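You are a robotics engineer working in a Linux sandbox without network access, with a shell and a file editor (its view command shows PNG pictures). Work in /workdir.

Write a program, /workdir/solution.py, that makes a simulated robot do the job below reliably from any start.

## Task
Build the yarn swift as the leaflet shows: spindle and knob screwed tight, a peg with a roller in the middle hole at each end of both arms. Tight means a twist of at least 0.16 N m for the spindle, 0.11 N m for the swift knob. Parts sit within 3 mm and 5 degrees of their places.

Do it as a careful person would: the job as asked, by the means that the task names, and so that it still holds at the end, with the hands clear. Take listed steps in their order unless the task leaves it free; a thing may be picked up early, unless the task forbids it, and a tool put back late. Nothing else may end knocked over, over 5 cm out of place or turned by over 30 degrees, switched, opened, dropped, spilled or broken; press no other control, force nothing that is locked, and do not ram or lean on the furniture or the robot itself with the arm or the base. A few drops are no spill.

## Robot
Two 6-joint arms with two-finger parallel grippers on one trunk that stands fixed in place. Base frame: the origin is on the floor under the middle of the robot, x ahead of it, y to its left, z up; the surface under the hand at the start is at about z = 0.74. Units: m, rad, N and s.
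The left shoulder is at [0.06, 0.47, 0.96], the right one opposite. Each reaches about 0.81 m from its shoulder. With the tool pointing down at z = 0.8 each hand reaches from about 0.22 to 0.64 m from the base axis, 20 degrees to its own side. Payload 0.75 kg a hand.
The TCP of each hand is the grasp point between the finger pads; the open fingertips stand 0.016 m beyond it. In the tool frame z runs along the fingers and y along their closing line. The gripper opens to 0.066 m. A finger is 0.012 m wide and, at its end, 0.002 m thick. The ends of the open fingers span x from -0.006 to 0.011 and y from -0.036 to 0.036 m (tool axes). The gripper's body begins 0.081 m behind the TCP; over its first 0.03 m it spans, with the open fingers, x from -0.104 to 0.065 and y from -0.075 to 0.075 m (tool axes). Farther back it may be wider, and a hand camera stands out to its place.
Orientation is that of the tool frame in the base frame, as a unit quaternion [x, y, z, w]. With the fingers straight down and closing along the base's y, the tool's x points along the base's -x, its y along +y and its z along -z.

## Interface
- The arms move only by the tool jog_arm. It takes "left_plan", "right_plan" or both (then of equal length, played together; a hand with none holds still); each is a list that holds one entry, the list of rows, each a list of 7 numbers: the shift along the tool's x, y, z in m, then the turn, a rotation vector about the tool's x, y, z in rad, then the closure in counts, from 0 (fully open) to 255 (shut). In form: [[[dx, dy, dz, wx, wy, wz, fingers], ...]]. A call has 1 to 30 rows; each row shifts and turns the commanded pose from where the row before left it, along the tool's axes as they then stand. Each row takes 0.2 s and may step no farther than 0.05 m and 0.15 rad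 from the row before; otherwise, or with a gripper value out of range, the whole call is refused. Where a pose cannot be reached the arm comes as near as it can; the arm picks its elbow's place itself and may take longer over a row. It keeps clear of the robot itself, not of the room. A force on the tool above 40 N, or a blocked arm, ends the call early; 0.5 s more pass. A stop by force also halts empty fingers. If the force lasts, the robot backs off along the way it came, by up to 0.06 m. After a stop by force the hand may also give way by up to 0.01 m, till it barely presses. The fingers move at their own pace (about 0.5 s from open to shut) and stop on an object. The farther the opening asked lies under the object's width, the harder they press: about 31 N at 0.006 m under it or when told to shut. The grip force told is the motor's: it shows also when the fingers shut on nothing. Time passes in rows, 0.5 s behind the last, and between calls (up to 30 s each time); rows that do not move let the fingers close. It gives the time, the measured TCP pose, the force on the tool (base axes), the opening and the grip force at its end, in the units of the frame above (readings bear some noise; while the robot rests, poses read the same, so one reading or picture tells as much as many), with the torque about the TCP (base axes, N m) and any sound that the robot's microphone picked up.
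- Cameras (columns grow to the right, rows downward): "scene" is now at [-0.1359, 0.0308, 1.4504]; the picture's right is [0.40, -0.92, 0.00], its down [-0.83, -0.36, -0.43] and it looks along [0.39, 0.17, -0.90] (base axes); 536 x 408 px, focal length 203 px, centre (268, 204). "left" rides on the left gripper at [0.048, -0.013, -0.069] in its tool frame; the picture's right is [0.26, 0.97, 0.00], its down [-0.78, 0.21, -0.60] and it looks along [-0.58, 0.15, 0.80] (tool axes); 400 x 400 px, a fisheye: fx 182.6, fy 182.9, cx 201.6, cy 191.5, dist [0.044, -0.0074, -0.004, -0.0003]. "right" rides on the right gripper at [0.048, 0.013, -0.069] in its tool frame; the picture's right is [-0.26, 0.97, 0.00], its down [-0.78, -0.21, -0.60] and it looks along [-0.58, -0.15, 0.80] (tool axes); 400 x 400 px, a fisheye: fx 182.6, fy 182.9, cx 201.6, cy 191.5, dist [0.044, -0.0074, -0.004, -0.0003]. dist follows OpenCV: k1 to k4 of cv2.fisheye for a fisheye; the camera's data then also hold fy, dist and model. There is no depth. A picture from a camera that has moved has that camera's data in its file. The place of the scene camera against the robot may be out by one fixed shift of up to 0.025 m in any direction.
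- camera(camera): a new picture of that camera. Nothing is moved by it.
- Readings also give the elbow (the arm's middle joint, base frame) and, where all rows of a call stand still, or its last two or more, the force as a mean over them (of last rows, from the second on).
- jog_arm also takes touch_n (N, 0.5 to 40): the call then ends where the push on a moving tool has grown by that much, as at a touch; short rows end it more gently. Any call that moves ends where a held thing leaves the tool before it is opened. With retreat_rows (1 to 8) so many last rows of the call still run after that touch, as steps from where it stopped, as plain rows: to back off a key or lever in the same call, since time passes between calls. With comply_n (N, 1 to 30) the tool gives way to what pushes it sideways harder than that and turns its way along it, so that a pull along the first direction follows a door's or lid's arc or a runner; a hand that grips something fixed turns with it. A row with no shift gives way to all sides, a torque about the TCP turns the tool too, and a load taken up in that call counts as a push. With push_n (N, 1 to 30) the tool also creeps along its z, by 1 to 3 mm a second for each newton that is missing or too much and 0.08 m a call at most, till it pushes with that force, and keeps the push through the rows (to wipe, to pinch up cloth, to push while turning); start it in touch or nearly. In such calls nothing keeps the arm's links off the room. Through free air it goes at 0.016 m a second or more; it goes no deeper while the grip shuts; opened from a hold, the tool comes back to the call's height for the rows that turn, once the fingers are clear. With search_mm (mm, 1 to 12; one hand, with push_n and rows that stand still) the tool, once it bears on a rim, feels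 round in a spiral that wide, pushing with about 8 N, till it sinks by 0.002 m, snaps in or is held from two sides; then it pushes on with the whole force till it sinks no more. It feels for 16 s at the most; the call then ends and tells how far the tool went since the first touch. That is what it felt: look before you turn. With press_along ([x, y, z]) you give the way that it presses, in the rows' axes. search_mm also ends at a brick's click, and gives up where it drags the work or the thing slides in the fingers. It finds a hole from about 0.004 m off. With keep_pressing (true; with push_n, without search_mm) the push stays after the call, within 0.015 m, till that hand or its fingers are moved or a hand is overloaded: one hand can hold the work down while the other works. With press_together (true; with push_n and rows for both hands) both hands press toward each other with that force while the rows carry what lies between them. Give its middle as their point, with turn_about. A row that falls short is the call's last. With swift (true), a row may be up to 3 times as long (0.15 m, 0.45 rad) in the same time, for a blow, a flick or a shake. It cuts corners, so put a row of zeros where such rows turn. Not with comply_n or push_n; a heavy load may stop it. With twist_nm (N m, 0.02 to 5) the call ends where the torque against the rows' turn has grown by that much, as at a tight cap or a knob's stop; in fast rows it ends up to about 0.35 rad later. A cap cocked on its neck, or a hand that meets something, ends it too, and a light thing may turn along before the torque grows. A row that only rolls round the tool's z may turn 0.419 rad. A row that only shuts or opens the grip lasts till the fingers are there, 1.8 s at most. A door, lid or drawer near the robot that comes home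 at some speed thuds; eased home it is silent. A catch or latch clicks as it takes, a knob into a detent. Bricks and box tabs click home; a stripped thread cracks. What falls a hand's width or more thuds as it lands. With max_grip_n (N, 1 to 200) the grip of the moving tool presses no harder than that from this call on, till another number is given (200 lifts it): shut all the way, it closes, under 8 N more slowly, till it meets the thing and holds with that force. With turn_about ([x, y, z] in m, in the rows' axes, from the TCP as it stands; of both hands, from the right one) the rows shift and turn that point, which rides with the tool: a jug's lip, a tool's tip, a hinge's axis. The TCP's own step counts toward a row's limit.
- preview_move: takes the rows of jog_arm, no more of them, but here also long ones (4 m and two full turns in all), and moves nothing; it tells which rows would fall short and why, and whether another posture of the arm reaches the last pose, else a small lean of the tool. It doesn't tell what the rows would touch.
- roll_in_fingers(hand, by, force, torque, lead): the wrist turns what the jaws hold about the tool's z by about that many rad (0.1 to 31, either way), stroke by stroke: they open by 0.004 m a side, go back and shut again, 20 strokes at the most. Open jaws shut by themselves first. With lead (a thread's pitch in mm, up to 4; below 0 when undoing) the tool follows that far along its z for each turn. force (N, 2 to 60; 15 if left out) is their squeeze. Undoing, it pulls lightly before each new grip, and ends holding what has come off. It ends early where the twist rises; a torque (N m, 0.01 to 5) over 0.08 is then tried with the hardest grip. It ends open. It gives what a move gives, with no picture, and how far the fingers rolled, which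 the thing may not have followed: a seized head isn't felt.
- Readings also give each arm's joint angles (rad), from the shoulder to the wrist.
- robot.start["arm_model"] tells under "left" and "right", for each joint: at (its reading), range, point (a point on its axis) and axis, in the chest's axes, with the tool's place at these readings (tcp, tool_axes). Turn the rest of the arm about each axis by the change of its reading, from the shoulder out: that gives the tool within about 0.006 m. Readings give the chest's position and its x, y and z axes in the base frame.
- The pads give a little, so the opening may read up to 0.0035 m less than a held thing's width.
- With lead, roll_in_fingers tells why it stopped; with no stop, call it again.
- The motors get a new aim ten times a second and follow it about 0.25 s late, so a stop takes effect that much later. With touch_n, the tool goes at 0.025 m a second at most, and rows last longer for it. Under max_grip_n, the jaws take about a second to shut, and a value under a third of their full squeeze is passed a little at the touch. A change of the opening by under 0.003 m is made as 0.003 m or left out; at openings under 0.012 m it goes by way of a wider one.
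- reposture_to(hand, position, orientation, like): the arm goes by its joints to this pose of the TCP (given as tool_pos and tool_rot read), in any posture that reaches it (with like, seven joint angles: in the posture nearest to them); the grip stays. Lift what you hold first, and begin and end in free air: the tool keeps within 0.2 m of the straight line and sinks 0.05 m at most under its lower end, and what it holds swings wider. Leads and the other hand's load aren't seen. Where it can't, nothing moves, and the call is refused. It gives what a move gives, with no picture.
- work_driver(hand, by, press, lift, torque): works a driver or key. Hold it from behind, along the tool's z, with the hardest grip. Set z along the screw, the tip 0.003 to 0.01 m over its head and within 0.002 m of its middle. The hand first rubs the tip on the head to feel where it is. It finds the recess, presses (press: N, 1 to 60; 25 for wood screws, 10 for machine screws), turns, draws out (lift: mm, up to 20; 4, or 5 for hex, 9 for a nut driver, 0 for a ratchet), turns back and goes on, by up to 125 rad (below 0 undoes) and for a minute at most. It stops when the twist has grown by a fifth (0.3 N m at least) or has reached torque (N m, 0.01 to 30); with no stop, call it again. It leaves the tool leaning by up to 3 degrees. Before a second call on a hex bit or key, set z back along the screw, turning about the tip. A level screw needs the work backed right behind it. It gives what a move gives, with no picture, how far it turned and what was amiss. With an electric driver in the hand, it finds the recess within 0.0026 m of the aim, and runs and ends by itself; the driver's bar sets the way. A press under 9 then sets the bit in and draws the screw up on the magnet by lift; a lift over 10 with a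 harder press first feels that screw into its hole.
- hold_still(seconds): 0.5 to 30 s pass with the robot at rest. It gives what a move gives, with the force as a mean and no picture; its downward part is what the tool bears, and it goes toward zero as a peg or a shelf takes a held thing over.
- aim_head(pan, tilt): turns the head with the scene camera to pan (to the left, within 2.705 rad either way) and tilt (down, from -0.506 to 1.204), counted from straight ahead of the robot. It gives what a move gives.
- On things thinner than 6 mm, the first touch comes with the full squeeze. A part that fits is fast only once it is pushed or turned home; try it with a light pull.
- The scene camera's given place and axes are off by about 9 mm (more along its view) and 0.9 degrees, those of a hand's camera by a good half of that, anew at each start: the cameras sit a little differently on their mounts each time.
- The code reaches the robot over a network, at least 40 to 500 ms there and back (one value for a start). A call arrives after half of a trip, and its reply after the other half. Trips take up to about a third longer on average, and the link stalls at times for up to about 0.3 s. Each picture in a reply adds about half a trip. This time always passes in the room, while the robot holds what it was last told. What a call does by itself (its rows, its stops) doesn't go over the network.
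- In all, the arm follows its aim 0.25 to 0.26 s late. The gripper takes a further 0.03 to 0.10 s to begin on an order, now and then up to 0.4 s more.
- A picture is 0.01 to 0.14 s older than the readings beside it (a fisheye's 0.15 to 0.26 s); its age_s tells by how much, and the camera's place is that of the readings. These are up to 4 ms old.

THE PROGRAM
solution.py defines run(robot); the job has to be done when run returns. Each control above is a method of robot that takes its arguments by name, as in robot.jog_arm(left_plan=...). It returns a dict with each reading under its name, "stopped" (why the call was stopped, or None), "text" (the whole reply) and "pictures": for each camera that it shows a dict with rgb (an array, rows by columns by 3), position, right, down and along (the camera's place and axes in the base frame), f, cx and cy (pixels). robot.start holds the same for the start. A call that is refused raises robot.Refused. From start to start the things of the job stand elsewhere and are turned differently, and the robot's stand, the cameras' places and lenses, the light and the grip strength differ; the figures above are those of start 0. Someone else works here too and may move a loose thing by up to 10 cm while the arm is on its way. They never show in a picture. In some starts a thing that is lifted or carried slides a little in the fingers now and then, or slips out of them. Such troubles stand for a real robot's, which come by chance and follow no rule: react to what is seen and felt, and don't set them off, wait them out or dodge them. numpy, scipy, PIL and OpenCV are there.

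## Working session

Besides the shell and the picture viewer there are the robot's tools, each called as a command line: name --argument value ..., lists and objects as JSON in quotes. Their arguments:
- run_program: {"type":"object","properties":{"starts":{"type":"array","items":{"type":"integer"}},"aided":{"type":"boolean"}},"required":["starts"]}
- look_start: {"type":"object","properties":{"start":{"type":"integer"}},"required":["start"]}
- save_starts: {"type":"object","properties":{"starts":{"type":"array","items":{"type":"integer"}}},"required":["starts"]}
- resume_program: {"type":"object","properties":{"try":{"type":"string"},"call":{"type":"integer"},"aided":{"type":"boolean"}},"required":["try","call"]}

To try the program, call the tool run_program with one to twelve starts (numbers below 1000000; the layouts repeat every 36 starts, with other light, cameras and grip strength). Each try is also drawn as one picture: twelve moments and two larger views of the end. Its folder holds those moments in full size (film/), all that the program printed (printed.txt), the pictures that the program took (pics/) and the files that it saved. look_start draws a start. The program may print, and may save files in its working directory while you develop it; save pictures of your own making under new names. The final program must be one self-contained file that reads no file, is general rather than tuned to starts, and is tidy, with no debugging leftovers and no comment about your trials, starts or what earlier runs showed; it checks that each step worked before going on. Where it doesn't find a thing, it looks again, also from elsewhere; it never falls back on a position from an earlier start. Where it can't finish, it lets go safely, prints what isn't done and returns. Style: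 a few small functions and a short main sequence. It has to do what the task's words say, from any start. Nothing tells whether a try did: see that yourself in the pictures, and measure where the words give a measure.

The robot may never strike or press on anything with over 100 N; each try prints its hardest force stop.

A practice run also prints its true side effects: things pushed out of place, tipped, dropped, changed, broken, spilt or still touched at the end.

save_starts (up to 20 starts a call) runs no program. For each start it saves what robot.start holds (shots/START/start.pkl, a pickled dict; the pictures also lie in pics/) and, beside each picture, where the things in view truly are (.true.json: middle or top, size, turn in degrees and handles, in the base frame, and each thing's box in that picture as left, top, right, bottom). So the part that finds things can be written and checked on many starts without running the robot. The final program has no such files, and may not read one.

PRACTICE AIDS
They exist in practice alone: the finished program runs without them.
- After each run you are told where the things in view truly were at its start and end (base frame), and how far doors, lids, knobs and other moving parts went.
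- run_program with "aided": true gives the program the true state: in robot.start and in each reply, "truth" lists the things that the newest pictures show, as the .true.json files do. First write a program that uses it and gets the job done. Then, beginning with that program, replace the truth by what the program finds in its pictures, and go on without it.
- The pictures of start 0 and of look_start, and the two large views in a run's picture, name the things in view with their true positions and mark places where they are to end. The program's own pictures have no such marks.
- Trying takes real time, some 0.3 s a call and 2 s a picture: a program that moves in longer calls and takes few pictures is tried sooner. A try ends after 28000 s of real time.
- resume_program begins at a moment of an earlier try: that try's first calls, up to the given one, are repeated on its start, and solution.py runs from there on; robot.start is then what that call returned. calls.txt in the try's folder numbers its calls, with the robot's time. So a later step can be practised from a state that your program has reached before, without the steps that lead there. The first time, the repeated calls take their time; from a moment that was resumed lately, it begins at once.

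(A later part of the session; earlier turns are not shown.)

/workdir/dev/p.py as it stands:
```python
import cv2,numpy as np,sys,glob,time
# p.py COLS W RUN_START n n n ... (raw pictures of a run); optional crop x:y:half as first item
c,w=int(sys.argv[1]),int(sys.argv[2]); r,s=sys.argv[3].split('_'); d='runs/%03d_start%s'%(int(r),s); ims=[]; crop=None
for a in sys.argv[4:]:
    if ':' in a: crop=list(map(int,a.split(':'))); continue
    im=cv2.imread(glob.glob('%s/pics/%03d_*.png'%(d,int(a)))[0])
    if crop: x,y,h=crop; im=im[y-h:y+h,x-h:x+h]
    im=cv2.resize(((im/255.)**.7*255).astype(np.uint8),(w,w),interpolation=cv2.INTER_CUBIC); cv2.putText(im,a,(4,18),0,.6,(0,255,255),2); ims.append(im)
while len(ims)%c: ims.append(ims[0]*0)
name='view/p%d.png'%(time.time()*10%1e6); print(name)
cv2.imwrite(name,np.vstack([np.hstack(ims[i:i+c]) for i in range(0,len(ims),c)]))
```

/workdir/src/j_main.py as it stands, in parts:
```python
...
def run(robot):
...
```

run_program --starts '[6049,6052,6055,6058,6061,6064,6067,6070,6073,6076,6079,6082]'

```text
start 6049: the program ran to its end; ended at 2116 s after 1230 calls; force stops 0; side effects: none; picture: runs/067_start6049/film.png
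truly, at the start (base frame, m): swift base middle [0.378, 0.127, 0.75], turned -2.0 degrees; cross foot middle [0.529, 0.287, 0.75], turned 62.0 degrees; riser sleeve middle [0.421, -0.24, 0.75], turned -114.0 degrees; thrust washer middle [0.545, 0.031, 0.744], turned -179.0 degrees; pale arm middle [0.518, 0.518, 0.75], turned 2.0 degrees; red arm middle [0.455, 0.593, 0.75], turned -3.0 degrees; top washer middle [0.323, -0.176, 0.744], turned 158.0 degrees; wooden peg middle [0.565, -0.145, 0.786], turned -85.0 degrees; yarn roller middle [0.401, 0.004, 0.765], turned -3.0 degrees; wooden peg middle [0.569, -0.19, 0.786], turned -85.0 degrees; yarn roller middle [0.474, -0.016, 0.765], turned 18.0 degrees; wooden peg middle [0.573, -0.235, 0.786], turned -85.0 degrees; yarn roller middle [0.281, -0.121, 0.765], turned -85.0 degrees; wooden peg middle [0.577, -0.28, 0.786], turned -85.0 degrees; yarn roller middle [0.492, -0.111, 0.765], turned -73.0 degrees; spindle middle [0.556, 0.039, 0.753], turned 168.0 degrees
truly, at the end (base frame, m): swift base middle [0.394, 0.171, 0.75], turned -118.0 degrees; cross foot middle [0.394, 0.171, 0.75], turned -28.0 degrees; pale arm middle [0.393, 0.171, 0.814], turned -120.0 degrees; red arm middle [0.393, 0.171, 0.814], turned -30.0 degrees; wooden peg middle [0.317, 0.042, 0.851], turned -29.0 degrees; yarn roller middle [0.523, 0.095, 0.849], turned 43.0 degrees; yarn roller middle [0.317, 0.042, 0.849], turned 38.0 degrees; yarn roller middle [0.264, 0.246, 0.849], turned 153.0 degrees; wooden peg middle [0.264, 0.246, 0.851], turned -130.0 degrees; yarn roller middle [0.469, 0.3, 0.849], turned 126.0 degrees; swift knob middle [0.394, 0.171, 0.844], turned -56.0 degrees; peg block middle [0.562, -0.187, 0.751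], turned -84.0 degrees

start 6052: the program ran to its end; ended at 2057 s after 1203 calls; force stops 0; side effects: none; picture: runs/067_start6052/film.png
truly, at the start (base frame, m): swift base middle [0.51, 0.313, 0.75], turned -119.0 degrees; cross foot middle [0.333, 0.541, 0.75], turned -176.0 degrees; riser sleeve middle [0.358, 0.385, 0.75], turned -13.0 degrees; thrust washer middle [0.34, 0.268, 0.744], turned 106.0 degrees; pale arm middle [0.401, 0.681, 0.75], turned 9.0 degrees; red arm middle [0.358, 0.84, 0.75], turned 163.0 degrees; top washer middle [0.283, -0.146, 0.744], turned 71.0 degrees; wooden peg middle [0.485, 0.063, 0.786], turned -81.0 degrees; yarn roller middle [0.301, 0.103, 0.765], turned -101.0 degrees; wooden peg middle [0.492, 0.018, 0.786], turned -81.0 degrees; yarn roller middle [0.394, 0.158, 0.765], turned -99.0 degrees; wooden peg middle [0.499, -0.026, 0.786], turned -81.0 degrees; yarn roller middle [0.324, -0.01, 0.765], turned -68.0 degrees; wooden peg middle [0.506, -0.07, 0.786], turned -81.0 degrees; yarn roller middle [0.407, -0.05, 0.765], turned -113.0 degrees; spindle middle [0.612, 0.119, 0.751], turned -68.0 degrees
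truly, at the end (base frame, m): swift base middle [0.399, 0.277, 0.75], turned -128.0 degrees; cross foot middle [0.399, 0.277, 0.75], turned 143.0 degrees; riser sleeve middle [0.4, 0.277, 0.786], turned -18.0 degrees; thrust washer middle [0.399, 0.277, 0.8], turned 118.0 degrees; pale arm middle [0.399, 0.277, 0.814], turned 53.0 degrees; red arm middle [0.399, 0.277, 0.814], turned 142.0 degrees; top washer middle [0.399, 0.277, 0.828], turned -105.0 degrees; wooden peg middle [0.308, 0.157, 0.851], turned -86.0 degrees; yarn roller middle [0.308, 0.157, 0.849], turned 105.0 degrees; wooden peg middle [0.518, 0.184, 0.851], turned -10.0 degrees; yarn roller middle [0.518, 0.184, 0.849], turned -31.0 degrees; yarn roller middle [0.28, 0.368, 0.849], turned -165.0 degrees; yarn roller middle [0.489, 0.397, 0.849], turned 48.0 degrees; spindle middle [0.399, 0.277, 0.794], turned 40.0 degrees; swift knob middle [0.399, 0.277, 0.844], turned 180.0 degrees

start 6055: the program ran to its end; ended at 2003 s after 1136 calls; force stops 0; side effects: none; picture: runs/067_start6055/film.png
truly, at the start (base frame, m): swift base middle [0.579, 0.231, 0.75], turned -177.0 degrees; cross foot middle [0.561, 0.431, 0.75], turned -166.0 degrees; riser sleeve middle [0.294, -0.087, 0.75], turned 81.0 degrees; thrust washer middle [0.396, -0.009, 0.744], turned 87.0 degrees; pale arm middle [0.601, 0.584, 0.75], turned -5.0 degrees; red arm middle [0.543, 0.684, 0.75], turned -5.0 degrees; top washer middle [0.462, 0.03, 0.744], turned -128.0 degrees; wooden peg middle [0.549, -0.075, 0.786], turned -109.0 degrees; yarn roller middle [0.536, 0.133, 0.765], turned -127.0 degrees; wooden peg middle [0.533, -0.117, 0.786], turned -109.0 degrees; yarn roller middle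 [0.571, 0.05, 0.765], turned -63.0 degrees; wooden peg middle [0.518, -0.16, 0.786], turned -109.0 degrees; yarn roller middle [0.433, -0.096, 0.765], turned -88.0 degrees; wooden peg middle [0.503, -0.202, 0.786], turned -109.0 degrees; yarn roller middle [0.355, -0.106, 0.765], turned -64.0 degrees; spindle middle [0.564, -0.033, 0.796], turned -109.0 degrees
truly, at the end (base frame, m): swift base middle [0.407, 0.154, 0.75], turned -128.0 degrees; cross foot middle [0.407, 0.154, 0.75], turned 143.0 degrees; riser sleeve middle [0.408, 0.154, 0.786], turned 146.0 degrees; thrust washer middle [0.408, 0.154, 0.8], turned 101.0 degrees; pale arm middle [0.407, 0.154, 0.814], turned -131.0 degrees; red arm middle [0.407, 0.154, 0.814], turned -41.0 degrees; top washer middle [0.407, 0.154, 0.828], turned 120.0 degrees; wooden peg middle [0.31, 0.04, 0.851], turned -70.0 degrees; yarn roller middle [0.31, 0.04, 0.849], turned -76.0 degrees; yarn roller middle [0.294, 0.252, 0.849], turned -135.0 degrees; yarn roller middle [0.505, 0.268, 0.849], turned 115.0 degrees; yarn roller middle [0.521, 0.055, 0.849], turned 34.0 degrees; spindle middle [0.407, 0.154, 0.794], turned -47.0 degrees; swift knob middle [0.407, 0.154, 0.844], turned -50.0 degrees; peg block middle [0.528, -0.119, 0.751], turned -110.0 degrees

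start 6058: the program ran to its end; ended at 2041 s after 1171 calls; force stops 0; side effects: none; picture: runs/067_start6058/film.png
truly, at the start (base frame, m): swift base middle [0.429, 0.343, 0.75], turned -158.0 degrees; cross foot middle [0.42, 0.132, 0.75], turned -158.0 degrees; riser sleeve middle [0.309, 0.235, 0.75], turned -125.0 degrees; thrust washer middle [0.273, -0.227, 0.744], turned -26.0 degrees; pale arm middle [0.395, 0.487, 0.75], turned 7.0 degrees; red arm middle [0.461, 0.663, 0.75], turned -14.0 degrees; top washer middle [0.423, -0.079, 0.744], turned -35.0 degrees; wooden peg middle [0.582, -0.091, 0.786], turned -88.0 degrees; yarn roller middle [0.307, 0.031, 0.765], turned 167.0 degrees; wooden peg middle [0.584, -0.136, 0.786], turned -88.0 degrees; yarn roller middle [0.327, -0.083, 0.765], turned -99.0 degrees; wooden peg middle [0.585, -0.181, 0.786], turned -88.0 degrees; yarn roller middle [0.383, -0.164, 0.765], turned -87.0 degrees; wooden peg middle [0.586, -0.226, 0.786], turned -88.0 degrees; yarn roller middle [0.378, -0.239, 0.765], turned -81.0 degrees; spindle middle [0.581, -0.046, 0.796], turned -88.0 degrees
truly, at the end (base frame, m): swift base middle [0.433, 0.088, 0.75], turned 20.0 degrees; cross foot middle [0.433, 0.087, 0.75], turned 111.0 degrees; pale arm middle [0.433, 0.087, 0.814], turned -162.0 degrees; red arm middle [0.433, 0.087, 0.814], turned 107.0 degrees; wooden peg middle [0.292, 0.04, 0.851], turned -40.0 degrees; yarn roller middle [0.478, -0.056, 0.849], turned -116.0 degrees; yarn roller middle [0.389, 0.23, 0.849], turned 161.0 degrees; yarn roller middle [0.292, 0.04, 0.849], turned -83.0 degrees; yarn roller middle [0.575, 0.134, 0.849], turned 117.0 degrees; spindle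 middle [0.433, 0.088, 0.794], turned -39.0 degrees; swift knob middle [0.433, 0.088, 0.844], turned -60.0 degrees; peg block middle [0.58, -0.137, 0.751], turned -89.0 degrees; succulent middle [0.743, 0.695, 0.792], turned -78.0 degrees

start 6061: the program ran to its end; ended at 2624 s after 1260 calls; force stops 0; side effects: none; picture: runs/067_start6061/film.png
truly, at the start (base frame, m): swift base middle [0.457, 0.21, 0.75], turned 86.0 degrees; cross foot middle [0.535, 0.4, 0.75], turned -180.0 degrees; riser sleeve middle [0.598, 0.064, 0.75], turned 45.0 degrees; thrust washer middle [0.3, 0.208, 0.744], turned -179.0 degrees; pale arm middle [0.467, 0.476, 0.75], turned -170.0 degrees; red arm middle [0.402, 0.607, 0.75], turned 5.0 degrees; top washer middle [0.334, -0.176, 0.744], turned 15.0 degrees; wooden peg middle [0.534, -0.058, 0.786], turned -90.0 degrees; yarn roller middle [0.432, -0.004, 0.765], turned -97.0 degrees; wooden peg middle [0.534, -0.103, 0.786], turned -90.0 degrees; yarn roller middle [0.426, -0.1, 0.765], turned -91.0 degrees; wooden peg middle [0.533, -0.148, 0.786], turned -90.0 degrees; yarn roller middle [0.463, -0.237, 0.765], turned -87.0 degrees; wooden peg middle [0.533, -0.193, 0.786], turned -90.0 degrees; yarn roller middle [0.599, -0.261, 0.765], turned -171.0 degrees; spindle middle [0.661, -0.073, 0.751], turned -25.0 degrees
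truly, at the end (base frame, m): swift base middle [0.395, 0.121, 0.75], turned 69.0 degrees; cross foot middle [0.396, 0.121, 0.75], turned 159.0 degrees; pale arm middle [0.396, 0.122, 0.814], turned 67.0 degrees; red arm middle [0.396, 0.122, 0.814], turned -24.0 degrees; wooden peg middle [0.337, -0.016, 0.851], turned -66.0 degrees; yarn roller middle [0.337, -0.017, 0.849], turned -76.0 degrees; yarn roller middle [0.455, 0.26, 0.849], turned 110.0 degrees; wooden peg middle [0.455, 0.259, 0.851], turned 105.0 degrees; yarn roller middle [0.259, 0.184, 0.849], turned -138.0 degrees; wooden peg middle [0.259, 0.183, 0.851], turned -148.0 degrees; yarn roller middle [0.532, 0.06, 0.849], turned -47.0 degrees; swift knob middle [0.395, 0.121, 0.844], turned 77.0 degrees; peg block middle [0.535, -0.102, 0.751], turned -91.0 degrees; succulent middle [0.742, 0.718, 0.792], turned -72.0 degrees

start 6064: the program ran to its end; ended at 2221 s after 1188 calls; force stops 0; side effects: none; picture: runs/067_start6064/film.png
truly, at the start (base frame, m): swift base middle [0.395, 0.25, 0.75], turned 102.0 degrees; cross foot middle [0.566, 0.253, 0.75], turned -91.0 degrees; riser sleeve middle [0.359, -0.126, 0.75], turned 112.0 degrees; thrust washer middle [0.525, 0.049, 0.744], turned 157.0 degrees; pale arm middle [0.532, 0.604, 0.75], turned -13.0 degrees; red arm middle [0.514, 0.714, 0.75], turned -12.0 degrees; top washer middle [0.378, -0.311, 0.744], turned 168.0 degrees; wooden peg middle [0.5, -0.069, 0.786], turned -92.0 degrees; yarn roller middle [0.388, 0.052, 0.765], turned -101.0 degrees; wooden peg middle [0.499, -0.114, 0.786], turned -92.0 degrees; yarn roller middle [0.415, -0.003, 0.765], turned -99.0 degrees; wooden peg middle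 [0.497, -0.159, 0.786], turned -92.0 degrees; yarn roller middle [0.255, 0.013, 0.765], turned -109.0 degrees; wooden peg middle [0.496, -0.204, 0.786], turned -92.0 degrees; yarn roller middle [0.34, -0.068, 0.765], turned -101.0 degrees; spindle middle [0.623, 0.058, 0.751], turned -77.0 degrees
truly, at the end (base frame, m): swift base middle [0.431, 0.168, 0.75], turned 61.0 degrees; cross foot middle [0.431, 0.168, 0.75], turned 151.0 degrees; pale arm middle [0.431, 0.168, 0.814], turned -120.0 degrees; red arm middle [0.431, 0.168, 0.814], turned -31.0 degrees; wooden peg middle [0.355, 0.038, 0.851], turned -89.0 degrees; yarn roller middle [0.302, 0.245, 0.849], turned 140.0 degrees; yarn roller middle [0.355, 0.038, 0.849], turned -130.0 degrees; yarn roller middle [0.559, 0.091, 0.849], turned -37.0 degrees; wooden peg middle [0.302, 0.245, 0.851], turned -171.0 degrees; yarn roller middle [0.507, 0.297, 0.849], turned 63.0 degrees; swift knob middle [0.431, 0.168, 0.844], turned -78.0 degrees; peg block middle [0.493, -0.116, 0.751], turned -93.0 degrees

start 6067: the program ran to its end; ended at 2638 s after 1296 calls; force stops 0; side effects: none; picture: runs/067_start6067/film.png
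truly, at the start (base frame, m): swift base middle [0.556, 0.12, 0.75], turned -22.0 degrees; cross foot middle [0.56, 0.32, 0.75], turned -150.0 degrees; riser sleeve middle [0.583, 0.018, 0.75], turned -46.0 degrees; thrust washer middle [0.352, -0.086, 0.744], turned 166.0 degrees; pale arm middle [0.618, 0.49, 0.75], turned -5.0 degrees; red arm middle [0.571, 0.581, 0.75], turned -12.0 degrees; top washer middle [0.562, -0.363, 0.744], turned -108.0 degrees; wooden peg middle [0.568, -0.129, 0.786], turned -93.0 degrees; yarn roller middle [0.293, -0.016, 0.765], turned -77.0 degrees; wooden peg middle [0.565, -0.174, 0.786], turned -93.0 degrees; yarn roller middle [0.442, -0.112, 0.765], turned -86.0 degrees; wooden peg middle [0.563, -0.219, 0.786], turned -93.0 degrees; yarn roller middle [0.349, -0.175, 0.765], turned -84.0 degrees; wooden peg middle [0.56, -0.264, 0.786], turned -93.0 degrees; yarn roller middle [0.447, -0.207, 0.765], turned 113.0 degrees; spindle middle [0.498, -0.086, 0.751], turned -14.0 degrees
truly, at the end (base frame, m): swift base middle [0.419, 0.142, 0.75], turned -132.0 degrees; cross foot middle [0.419, 0.142, 0.75], turned 138.0 degrees; pale arm middle [0.419, 0.142, 0.814], turned 49.0 degrees; red arm middle [0.419, 0.142, 0.814], turned 139.0 degrees; yarn roller middle [0.321, 0.028, 0.849], turned -107.0 degrees; yarn roller middle [0.517, 0.256, 0.849], turned 130.0 degrees; wooden peg middle [0.321, 0.028, 0.851], turned -24.0 degrees; yarn roller middle [0.305, 0.24, 0.849], turned -155.0 degrees; wooden peg middle [0.306, 0.24, 0.851], turned -130.0 degrees; yarn roller middle [0.533, 0.044, 0.849], turned -113.0 degrees; spindle middle [0.419, 0.142, 0.794], turned -46.0 degrees; swift knob middle [0.419, 0.142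, 0.844], turned -112.0 degrees; peg block middle [0.548, -0.172, 0.751], turned -86.0 degrees

start 6070: the program ran to its end; ended at 2405 s after 1209 calls; force stops 0; side effects: none; picture: runs/067_start6070/film.png
truly, at the start (base frame, m): swift base middle [0.348, 0.278, 0.75], turned -93.0 degrees; cross foot middle [0.474, 0.315, 0.75], turned -93.0 degrees; riser sleeve middle [0.258, 0.33, 0.75], turned 149.0 degrees; thrust washer middle [0.289, -0.019, 0.744], turned -122.0 degrees; pale arm middle [0.529, 0.588, 0.75], turned 4.0 degrees; red arm middle [0.379, 0.742, 0.75], turned 13.0 degrees; top washer middle [0.283, 0.193, 0.744], turned 90.0 degrees; wooden peg middle [0.527, 0.076, 0.786], turned -96.0 degrees; yarn roller middle [0.371, 0.091, 0.765], turned -94.0 degrees; wooden peg middle [0.523, 0.031, 0.786], turned -96.0 degrees; yarn roller middle [0.432, 0.017, 0.765], turned -85.0 degrees; wooden peg middle [0.519, -0.014, 0.786], turned -96.0 degrees; yarn roller middle [0.443, 0.069, 0.765], turned -82.0 degrees; wooden peg middle [0.514, -0.059, 0.786], turned -96.0 degrees; yarn roller middle [0.497, -0.12, 0.765], turned -65.0 degrees; spindle middle [0.532, 0.12, 0.796], turned -96.0 degrees
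truly, at the end (base frame, m): swift base middle [0.398, 0.258, 0.75], turned -100.0 degrees; cross foot middle [0.398, 0.258, 0.75], turned -9.0 degrees; riser sleeve middle [0.398, 0.258, 0.786], turned -51.0 degrees; thrust washer middle [0.398, 0.258, 0.8], turned -141.0 degrees; pale arm middle [0.398, 0.258, 0.814], turned -102.0 degrees; red arm middle [0.398, 0.258, 0.814], turned -12.0 degrees; top washer middle [0.398, 0.258, 0.828], turned 50.0 degrees; wooden peg middle [0.368, 0.111, 0.851], turned -113.0 degrees; yarn roller middle [0.545, 0.226, 0.849], turned -35.0 degrees; wooden peg middle [0.546, 0.226, 0.851], turned -31.0 degrees; yarn roller middle [0.429, 0.406, 0.849], turned 101.0 degrees; yarn roller middle [0.368, 0.111, 0.849], turned 11.0 degrees; yarn roller middle [0.252, 0.291, 0.849], turned -106.0 degrees; spindle middle [0.398, 0.258, 0.794], turned 110.0 degrees; swift knob middle [0.398, 0.258, 0.844], turned -62.0 degrees; yarn swift leaflet middle [0.687, 0.292, 0.873], turned -86.0 degrees

start 6073: the program ran to its end; ended at 2353 s after 1230 calls; force stops 0; side effects: none; picture: runs/067_start6073/film.png
truly, at the start (base frame, m): swift base middle [0.361, 0.258, 0.75], turned 70.0 degrees; cross foot middle [0.481, 0.327, 0.75], turned 86.0 degrees; riser sleeve middle [0.359, -0.011, 0.75], turned 77.0 degrees; thrust washer middle [0.226, -0.065, 0.744], turned -77.0 degrees; pale arm middle [0.433, 0.575, 0.75], turned -1.0 degrees; red arm middle [0.408, 0.655, 0.75], turned -5.0 degrees; top washer middle [0.373, -0.286, 0.744], turned -120.0 degrees; wooden peg middle [0.487, -0.049, 0.786], turned -92.0 degrees; yarn roller middle [0.315, 0.071, 0.765], turned -126.0 degrees; wooden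 peg middle [0.485, -0.094, 0.786], turned -92.0 degrees; yarn roller middle [0.384, -0.064, 0.765], turned -93.0 degrees; wooden peg middle [0.483, -0.139, 0.786], turned -92.0 degrees; yarn roller middle [0.236, 0.019, 0.765], turned -82.0 degrees; wooden peg middle [0.481, -0.184, 0.786], turned -92.0 degrees; yarn roller middle [0.335, -0.144, 0.765], turned -132.0 degrees; spindle middle [0.504, 0.094, 0.751], turned -10.0 degrees
truly, at the end (base frame, m): swift base middle [0.399, 0.163, 0.75], turned 98.0 degrees; cross foot middle [0.399, 0.163, 0.75], turned 8.0 degrees; pale arm middle [0.399, 0.164, 0.814], turned -84.0 degrees; red arm middle [0.399, 0.164, 0.814], turned -173.0 degrees; wooden peg middle [0.415, 0.016, 0.851], turned -95.0 degrees; yarn roller middle [0.383, 0.313, 0.849], turned 49.0 degrees; yarn roller middle [0.548, 0.181, 0.849], turned 4.0 degrees; wooden peg middle [0.383, 0.313, 0.851], turned 85.0 degrees; yarn roller middle [0.415, 0.016, 0.849], turned -151.0 degrees; wooden peg middle [0.251, 0.146, 0.851], turned -160.0 degrees; yarn roller middle [0.251, 0.147, 0.849], turned 178.0 degrees; swift knob middle [0.399, 0.163, 0.844], turned -89.0 degrees; peg block middle [0.483, -0.097, 0.751], turned -93.0 degrees

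start 6076: the program ran to its end; ended at 2051 s after 1301 calls; force stops 0; side effects: none; picture: runs/067_start6076/film.png
truly, at the start (base frame, m): swift base middle [0.352, 0.26, 0.75], turned -80.0 degrees; cross foot middle [0.493, 0.245, 0.75], turned -76.0 degrees; riser sleeve middle [0.307, -0.226, 0.75], turned -90.0 degrees; thrust washer middle [0.241, 0.128, 0.744], turned 44.0 degrees; pale arm middle [0.454, 0.571, 0.75], turned 1.0 degrees; red arm middle [0.478, 0.685, 0.75], turned -20.0 degrees; top washer middle [0.316, -0.162, 0.744], turned 112.0 degrees; wooden peg middle [0.516, -0.028, 0.786], turned -93.0 degrees; yarn roller middle [0.33, 0.052, 0.765], turned -104.0 degrees; wooden peg middle [0.514, -0.073, 0.786], turned -93.0 degrees; yarn roller middle [0.431, 0.084, 0.765], turned -107.0 degrees; wooden peg middle [0.511, -0.118, 0.786], turned -93.0 degrees; yarn roller middle [0.338, -0.067, 0.765], turned -72.0 degrees; wooden peg middle [0.508, -0.163, 0.786], turned -93.0 degrees; yarn roller middle [0.411, -0.198, 0.765], turned -116.0 degrees; spindle middle [0.399, -0.003, 0.751], turned 155.0 degrees
truly, at the end (base frame, m): swift base middle [0.382, 0.181, 0.75], turned -111.0 degrees; cross foot middle [0.382, 0.181, 0.75], turned 159.0 degrees; thrust washer middle [0.382, 0.182, 0.8], turned -115.0 degrees; pale arm middle [0.382, 0.182, 0.814], turned -113.0 degrees; red arm middle [0.382, 0.182, 0.814], turned -23.0 degrees; top washer middle [0.382, 0.182, 0.828], turned -155.0 degrees; wooden peg middle [0.325, 0.043, 0.851], turned -54.0 degrees; yarn roller middle [0.244, 0.24, 0.849], turned 156.0 degrees; wooden peg middle [0.521, 0.123, 0.851], turned 23.0 degrees; yarn roller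 middle [0.325, 0.043, 0.849], turned 123.0 degrees; yarn roller middle [0.441, 0.32, 0.849], turned 128.0 degrees; yarn roller middle [0.521, 0.123, 0.849], turned 10.0 degrees; spindle middle [0.382, 0.181, 0.794], turned 172.0 degrees; swift knob middle [0.382, 0.181, 0.844], turned -46.0 degrees; peg block middle [0.512, -0.079, 0.751], turned -95.0 degrees

start 6079: the program ran to its end; ended at 1962 s after 1176 calls; force stops 0; side effects: none; picture: runs/067_start6079/film.png
truly, at the start (base frame, m): swift base middle [0.44, 0.347, 0.75], turned 58.0 degrees; cross foot middle [0.512, 0.558, 0.75], turned -170.0 degrees; riser sleeve middle [0.267, 0.417, 0.75], turned -105.0 degrees; thrust washer middle [0.238, 0.011, 0.744], turned 41.0 degrees; pale arm middle [0.361, 0.653, 0.75], turned 4.0 degrees; red arm middle [0.4, 0.835, 0.75], turned 144.0 degrees; top washer middle [0.356, 0.164, 0.744], turned -118.0 degrees; wooden peg middle [0.482, 0.104, 0.786], turned -86.0 degrees; yarn roller middle [0.253, 0.185, 0.765], turned -83.0 degrees; wooden peg middle [0.485, 0.059, 0.786], turned -86.0 degrees; yarn roller middle [0.416, 0.047, 0.765], turned -86.0 degrees; wooden peg middle [0.488, 0.014, 0.786], turned -86.0 degrees; yarn roller middle [0.329, -0.052, 0.765], turned -98.0 degrees; wooden peg middle [0.492, -0.031, 0.786], turned -86.0 degrees; yarn roller middle [0.423, -0.127, 0.765], turned -61.0 degrees; spindle middle [0.585, 0.149, 0.751], turned -31.0 degrees
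truly, at the end (base frame, m): swift base middle [0.406, 0.336, 0.75], turned -88.0 degrees; cross foot middle [0.406, 0.336, 0.75], turned -177.0 degrees; thrust washer middle [0.406, 0.336, 0.8], turned -172.0 degrees; pale arm middle [0.406, 0.336, 0.814], turned -89.0 degrees; red arm middle [0.406, 0.336, 0.814], turned -178.0 degrees; top washer middle [0.406, 0.336, 0.828], turned -140.0 degrees; wooden peg middle [0.409, 0.186, 0.851], turned -91.0 degrees; yarn roller middle [0.409, 0.186, 0.849], turned -68.0 degrees; wooden peg middle [0.557, 0.341, 0.851], turned -6.0 degrees; yarn roller middle [0.557, 0.341, 0.849], turned 7.0 degrees; yarn roller middle [0.256, 0.331, 0.849], turned 172.0 degrees; yarn roller middle [0.404, 0.486, 0.849], turned 143.0 degrees; spindle middle [0.406, 0.336, 0.794], turned -28.0 degrees; swift knob middle [0.406, 0.336, 0.844], turned 37.0 degrees

start 6082: the program ran to its end; ended at 2316 s after 1363 calls; force stops 0; side effects: none; picture: runs/067_start6082/film.png
truly, at the start (base frame, m): swift base middle [0.498, 0.135, 0.75], turned -55.0 degrees; cross foot middle [0.593, 0.346, 0.75], turned -4.0 degrees; riser sleeve middle [0.319, 0.006, 0.75], turned -78.0 degrees; thrust washer middle [0.43, -0.086, 0.744], turned -33.0 degrees; pale arm middle [0.519, 0.407, 0.75], turned -2.0 degrees; red arm middle [0.504, 0.477, 0.75], turned -1.0 degrees; top washer middle [0.289, -0.092, 0.744], turned 101.0 degrees; wooden peg middle [0.621, -0.156, 0.786], turned -119.0 degrees; yarn roller middle [0.357, -0.122, 0.765], turned -75.0 degrees; wooden peg middle [0.599, -0.195, 0.786], turned -119.0 degrees; yarn roller middle [0.431, -0.226, 0.765], turned -68.0 degrees; wooden peg middle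 [0.577, -0.235, 0.786], turned -119.0 degrees; yarn roller middle [0.477, -0.327, 0.765], turned -107.0 degrees; wooden peg middle [0.556, -0.274, 0.786], turned -119.0 degrees; yarn roller middle [0.359, -0.323, 0.765], turned -102.0 degrees; spindle middle [0.731, -0.181, 0.751], turned -123.0 degrees
truly, at the end (base frame, m): swift base middle [0.421, 0.131, 0.75], turned -114.0 degrees; cross foot middle [0.422, 0.132, 0.75], turned -24.0 degrees; pale arm middle [0.421, 0.131, 0.814], turned -114.0 degrees; red arm middle [0.422, 0.131, 0.814], turned -25.0 degrees; wooden peg middle [0.359, -0.005, 0.851], turned -81.0 degrees; yarn roller middle [0.484, 0.267, 0.849], turned 116.0 degrees; yarn roller middle [0.359, -0.005, 0.849], turned -46.0 degrees; wooden peg middle [0.483, 0.267, 0.851], turned 98.0 degrees; yarn roller middle [0.558, 0.068, 0.849], turned 21.0 degrees; wooden peg middle [0.286, 0.194, 0.851], turned 172.0 degrees; yarn roller middle [0.285, 0.195, 0.849], turned -156.0 degrees; spindle middle [0.421, 0.131, 0.794], turned -74.0 degrees; swift knob middle [0.421, 0.131, 0.844], turned -51.0 degrees; peg block middle [0.594, -0.195, 0.751], turned -121.0 degrees
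```

```bash
cd /workdir && cmp solution.py old/final_067.py && echo same; for d in runs/067_*; do echo $d repost $(grep -c reposture_to $d/calls.txt) lone_hold $(awk '{a[NR]=$4} END{n=0; for(i=2;i<NR;i++) if(a[i]=="hold_still"&&a[i-1]!="hold_still"&&a[i+1]!="hold_still") n++; print n}' $d/calls.txt) "$(cat $d/printed.txt | cut -c1-150)"; done; ls runs/067_start6049 runs/067_start6049/film | tr '\n' ' '
python3 - <<'E'
import cv2,glob,numpy as np
ims=[]
for d in sorted(glob.glob('runs/067_*')):
    f=sorted(glob.glob(d+'/pics/*.png'),key=lambda s:int(s.split('/')[-1].split('_')[0]))[-1]
    s=sorted(glob.glob(d+'/film/*.png'))[-1]
    a=cv2.imread(f); b=cv2.imread(s)
    a=cv2.resize(a,(330,330)); h,w=b.shape[:2]; b=cv2.resize(b[int(.12*h):int(.12*h)+190,w//2-95:w//2+95],(330,330),interpolation=cv2.INTER_CUBIC)
    im=np.hstack([a,b]); im=((im/255.)**.75*255).astype(np.uint8); cv2.putText(im,d[-4:],(4,18),0,.6,(0,255,255),2); ims.append(im)
cv2.imwrite('view/ends067.png',np.vstack([np.hstack(ims[i:i+3]) for i in range(0,12,3)]))
E
grep -n "#" solution.py | grep -iE "start|trial|run [0-9]|earlier|debug|dev" | head
```

```text
same
runs/067_start6049 repost 2 lone_hold 0 
runs/067_start6052 repost 2 lone_hold 0 
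runs/067_start6055 repost 2 lone_hold 0 
runs/067_start6058 repost 2 lone_hold 0 
runs/067_start6061 repost 2 lone_hold 0 
runs/067_start6064 repost 2 lone_hold 0 
runs/067_start6067 repost 3 lone_hold 1 
runs/067_start6070 repost 2 lone_hold 0 
runs/067_start6073 repost 2 lone_hold 0 
runs/067_start6076 repost 2 lone_hold 0 
runs/067_start6079 repost 2 lone_hold 0 
runs/067_start6082 repost 2 lone_hold 0 
runs/067_start6049: calls.txt film film.png pics printed.txt solution.py  runs/067_start6049/film: 00_0s.png 01_64s.png 02_123s.png 03_202s.png 04_317s.png 05_489s.png 06_746s.png 07_926s.png 08_1144s.png 09_1409s.png 10_1732s.png 11_2116s.png 
```

View /workdir/view/ends067.png

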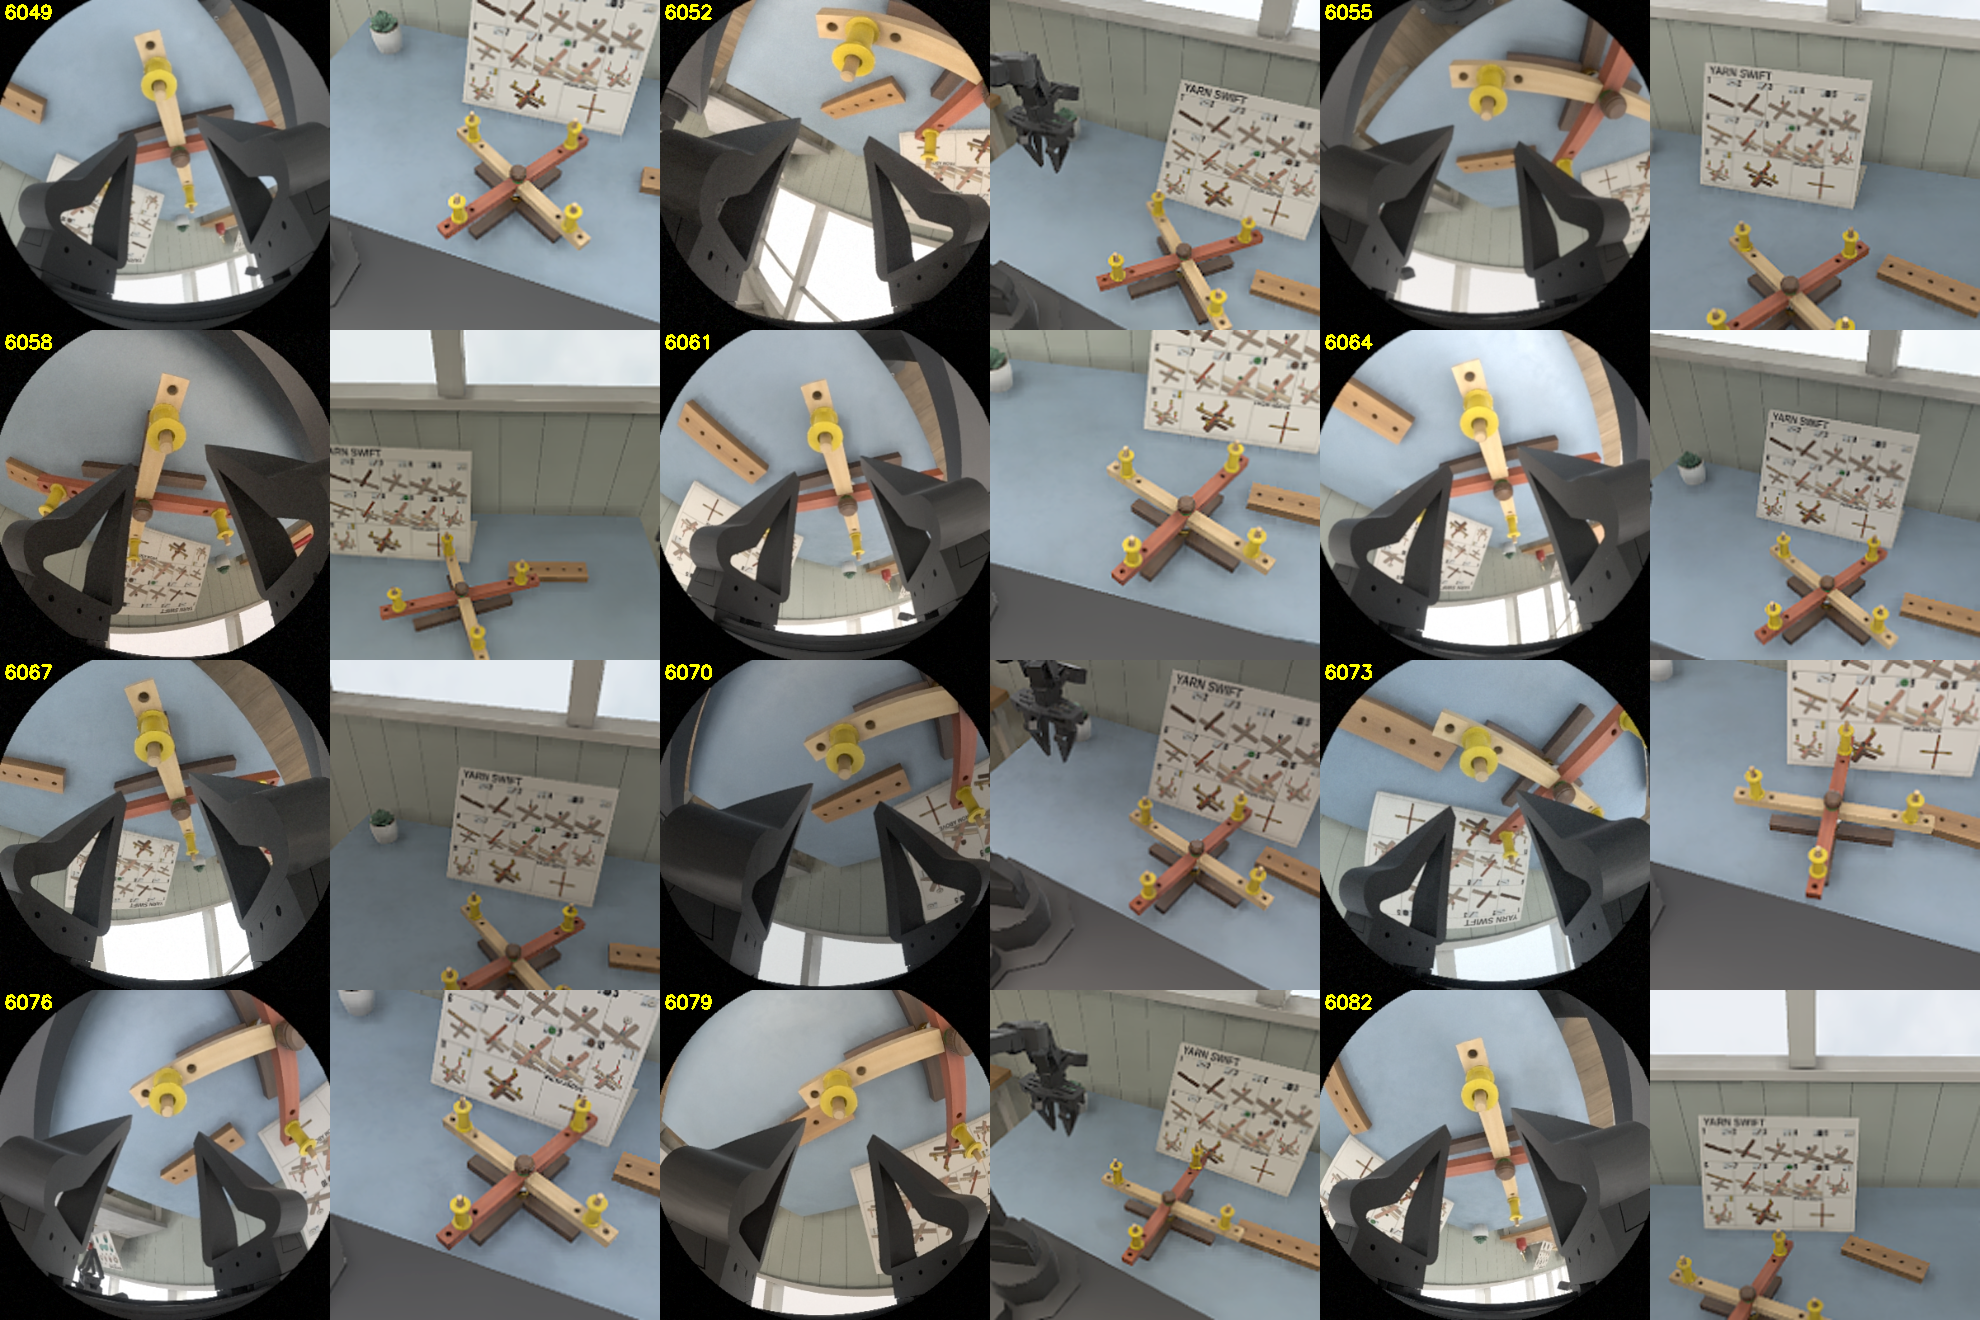

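```bash
cd /workdir && python3 - <<'E'
import glob,subprocess
d='runs/067_start6067'
calls=[l.split() for l in open(d+'/calls.txt')]
k=[i for i,c in enumerate(calls) if c[3]=='reposture_to'][-1]
print(' '.join(c[0]+':'+c[1]+':'+c[3][:4] for c in calls[k-14:k+8]))
n=sum(c[3]=='camera' for c in calls[:k]); tot=sum(c[3]=='camera' for c in calls)
pics=sorted(int(f.split('/')[-1].split('_')[0]) for f in glob.glob(d+'/pics/*.png'))
n+=len(pics)-tot
out=subprocess.check_output(['python3','dev/p.py','4','340','67_6067',*map(str,pics[n-4:n+4])],text=True).strip()
subprocess.run(['cp',out,'view/cur.png'])
E
```

```text
773:1536.4:jog_ 774:1538.5:jog_ 775:1538.9:came 776:1541.7:jog_ 777:1544.5:jog_ 778:1544.8:came 779:1547.1:jog_ 780:1548.2:jog_ 781:1549.2:jog_ 782:1550.6:jog_ 783:1553.0:jog_ 784:1554.9:hold 785:1556.2:jog_ 786:1558.0:jog_ 787:1559.1:repo 788:1564.9:jog_ 789:1569.8:jog_ 790:1571.5:jog_ 791:1572.0:came 792:1576.8:jog_ 793:1577.2:came 794:1585.1:jog_
```

View /workdir/view/cur.png

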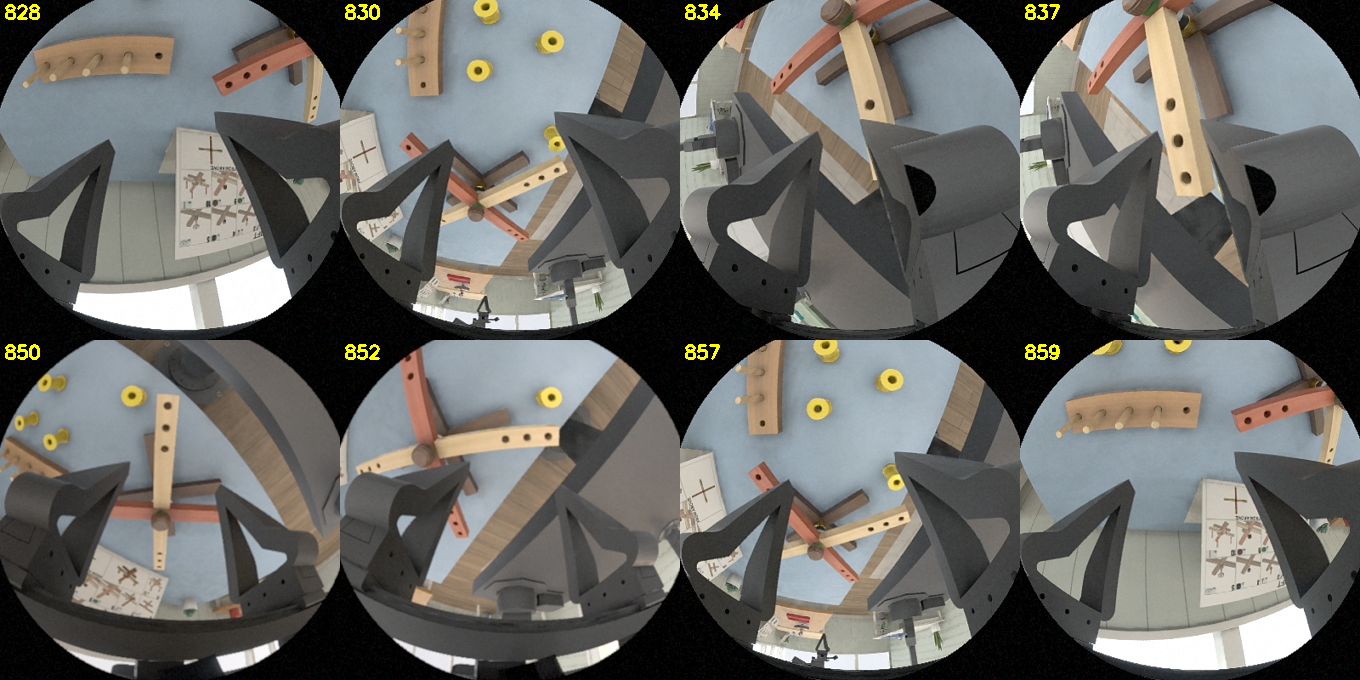

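```bash
cd /workdir && python3 - <<'E'
import glob,subprocess
d='runs/067_start6067'
calls=[l.split() for l in open(d+'/calls.txt')]
print(' '.join(c[0]+':'+c[1].split('.')[0]+c[3][0] for c in calls[690:775]))
print(' '.join(c[0]+':'+c[1].split('.')[0]+c[3][0] for c in calls[794:860]))
pics=sorted(int(f.split('/')[-1].split('_')[0]) for f in glob.glob(d+'/pics/*.png'))
n=pics.index(828)
sel=pics[n-30:n:2]+pics[n+8:n+26:2]
out=subprocess.check_output(['python3','dev/p.py','6','300','67_6067',*map(str,sel)],text=True).strip()
subprocess.run(['cp',out,'view/cur.png'])
E
```

```text
691:1387j 692:1388j 693:1390j 694:1391j 695:1393j 696:1394j 697:1396j 698:1397j 699:1399j 700:1400j 701:1402h 702:1403h 703:1405h 704:1406j 705:1407h 706:1409h 707:1410h 708:1412j 709:1413h 710:1415h 711:1416h 712:1417j 713:1419j 714:1421j 715:1422h 716:1423h 717:1425h 718:1426j 719:1428h 720:1429h 721:1430h 722:1431j 723:1433j 724:1438j 725:1441j 726:1441c 727:1444j 728:1446j 729:1447j 730:1449j 731:1450j 732:1452h 733:1453h 734:1455h 735:1456j 736:1457j 737:1459j 738:1459c 739:1465j 740:1466c 741:1469j 742:1471j 743:1472j 744:1474j 745:1475j 746:1477j 747:1478c 748:1480j 749:1484j 750:1488j 751:1488c 752:1491j 753:1494j 754:1494c 755:1498j 756:1499j 757:1500j 758:1502j 759:1503j 760:1505j 761:1508j 762:1509j 763:1510c 764:1513j 765:1513c 766:1516j 767:1516c 768:1519j 769:1519c 770:1524j 771:1524c 772:1529j 773:1536j 774:1538j 775:1538c
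795:1591j 796:1593j 797:1593c 798:1598j 799:1599c 800:1604j 801:1604c 802:1607j 803:1611j 804:1611c 805:1614j 806:1617j 807:1617c 808:1620j 809:1622j 810:1623j 811:1624j 812:1627j 813:1627c 814:1632j 815:1633c 816:1640j 817:1642j 818:1642c 819:1650j 820:1652j 821:1652c 822:1655j 823:1655c 824:1658j 825:1659c 826:1662j 827:1662c 828:1664j 829:1666j 830:1670j 831:1673j 832:1676j 833:1680j 834:1683j 835:1686j 836:1690j 837:1693j 838:1695j 839:1696j 840:1697j 841:1699j 842:1700c 843:1702j 844:1703j 845:1705j 846:1706c 847:1708j 848:1708c 849:1710j 850:1715j 851:1719j 852:1720j 853:1721c 854:1723j 855:1725j 856:1727j 857:1733j 858:1734j 859:1736j 860:1736c
```

View /workdir/view/cur.png

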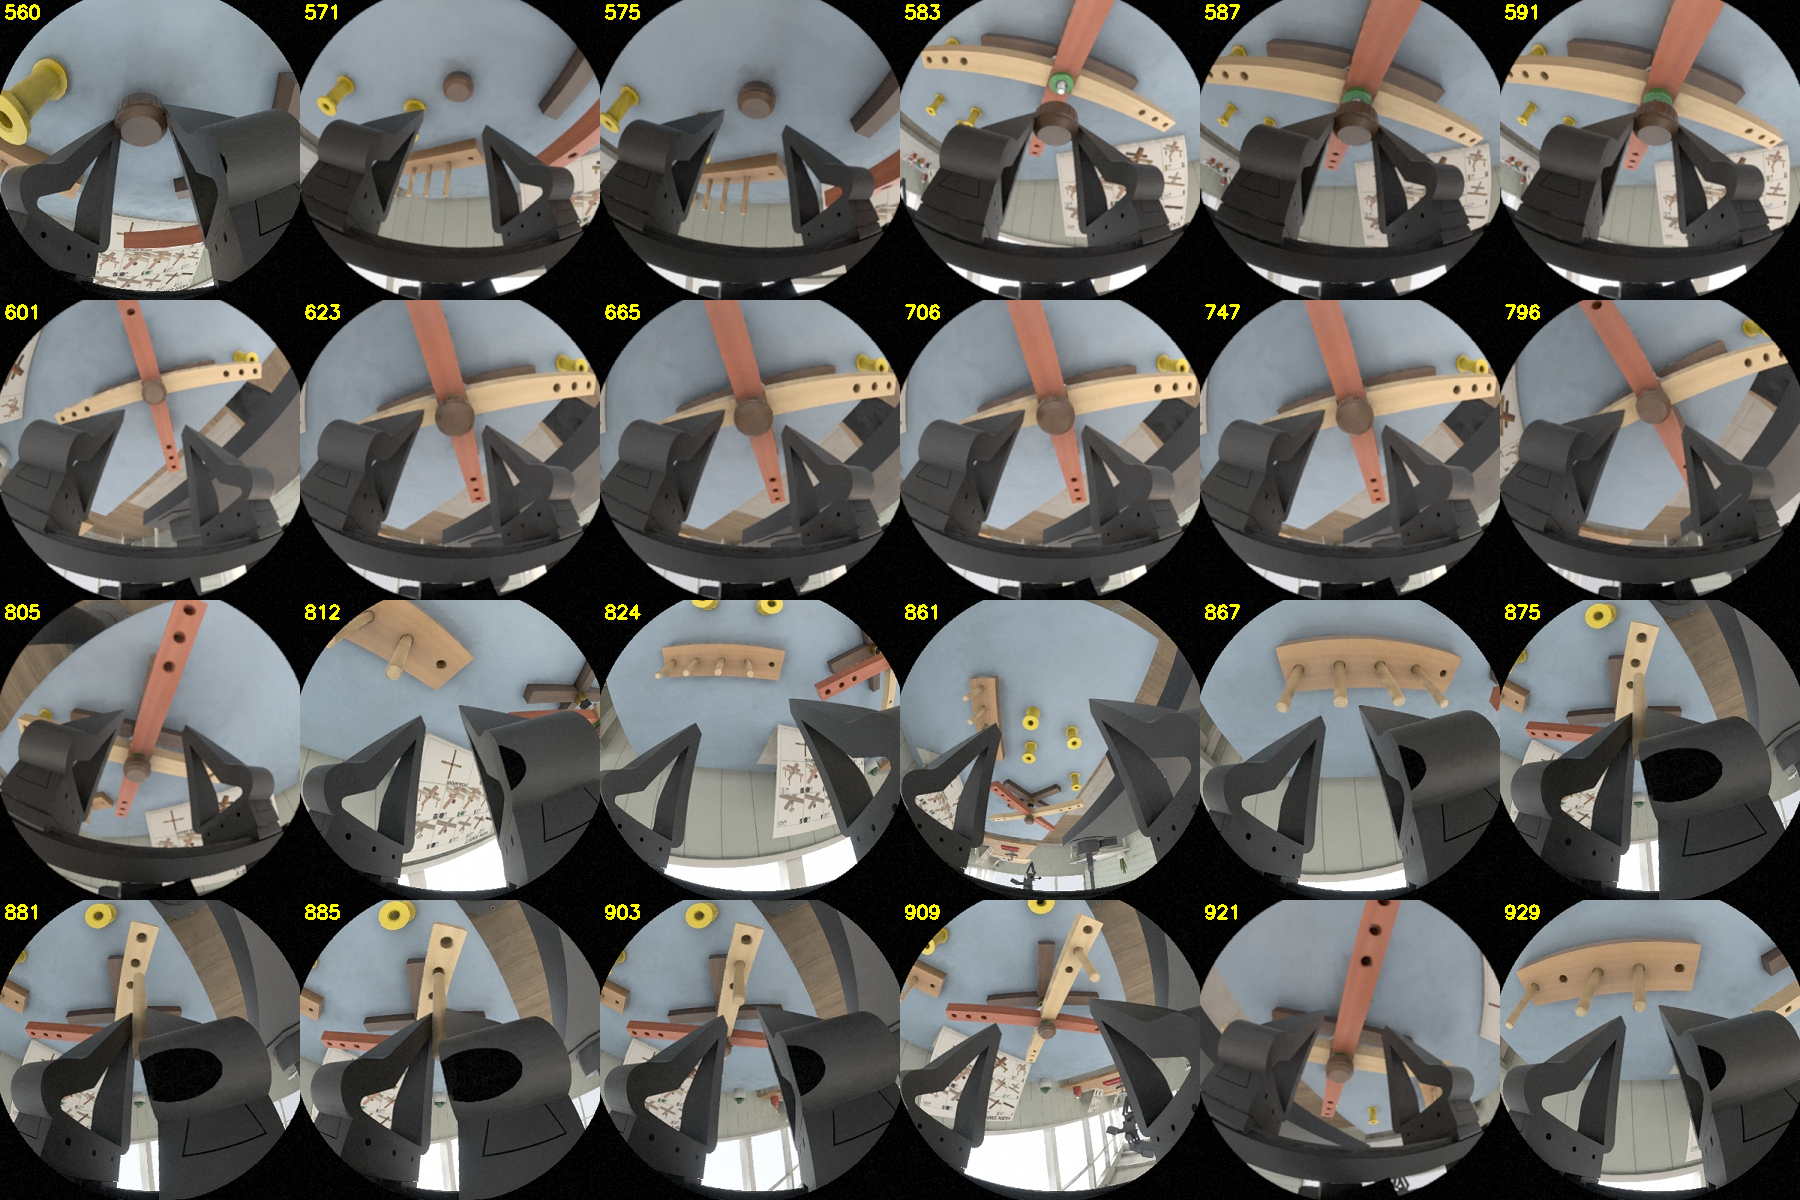

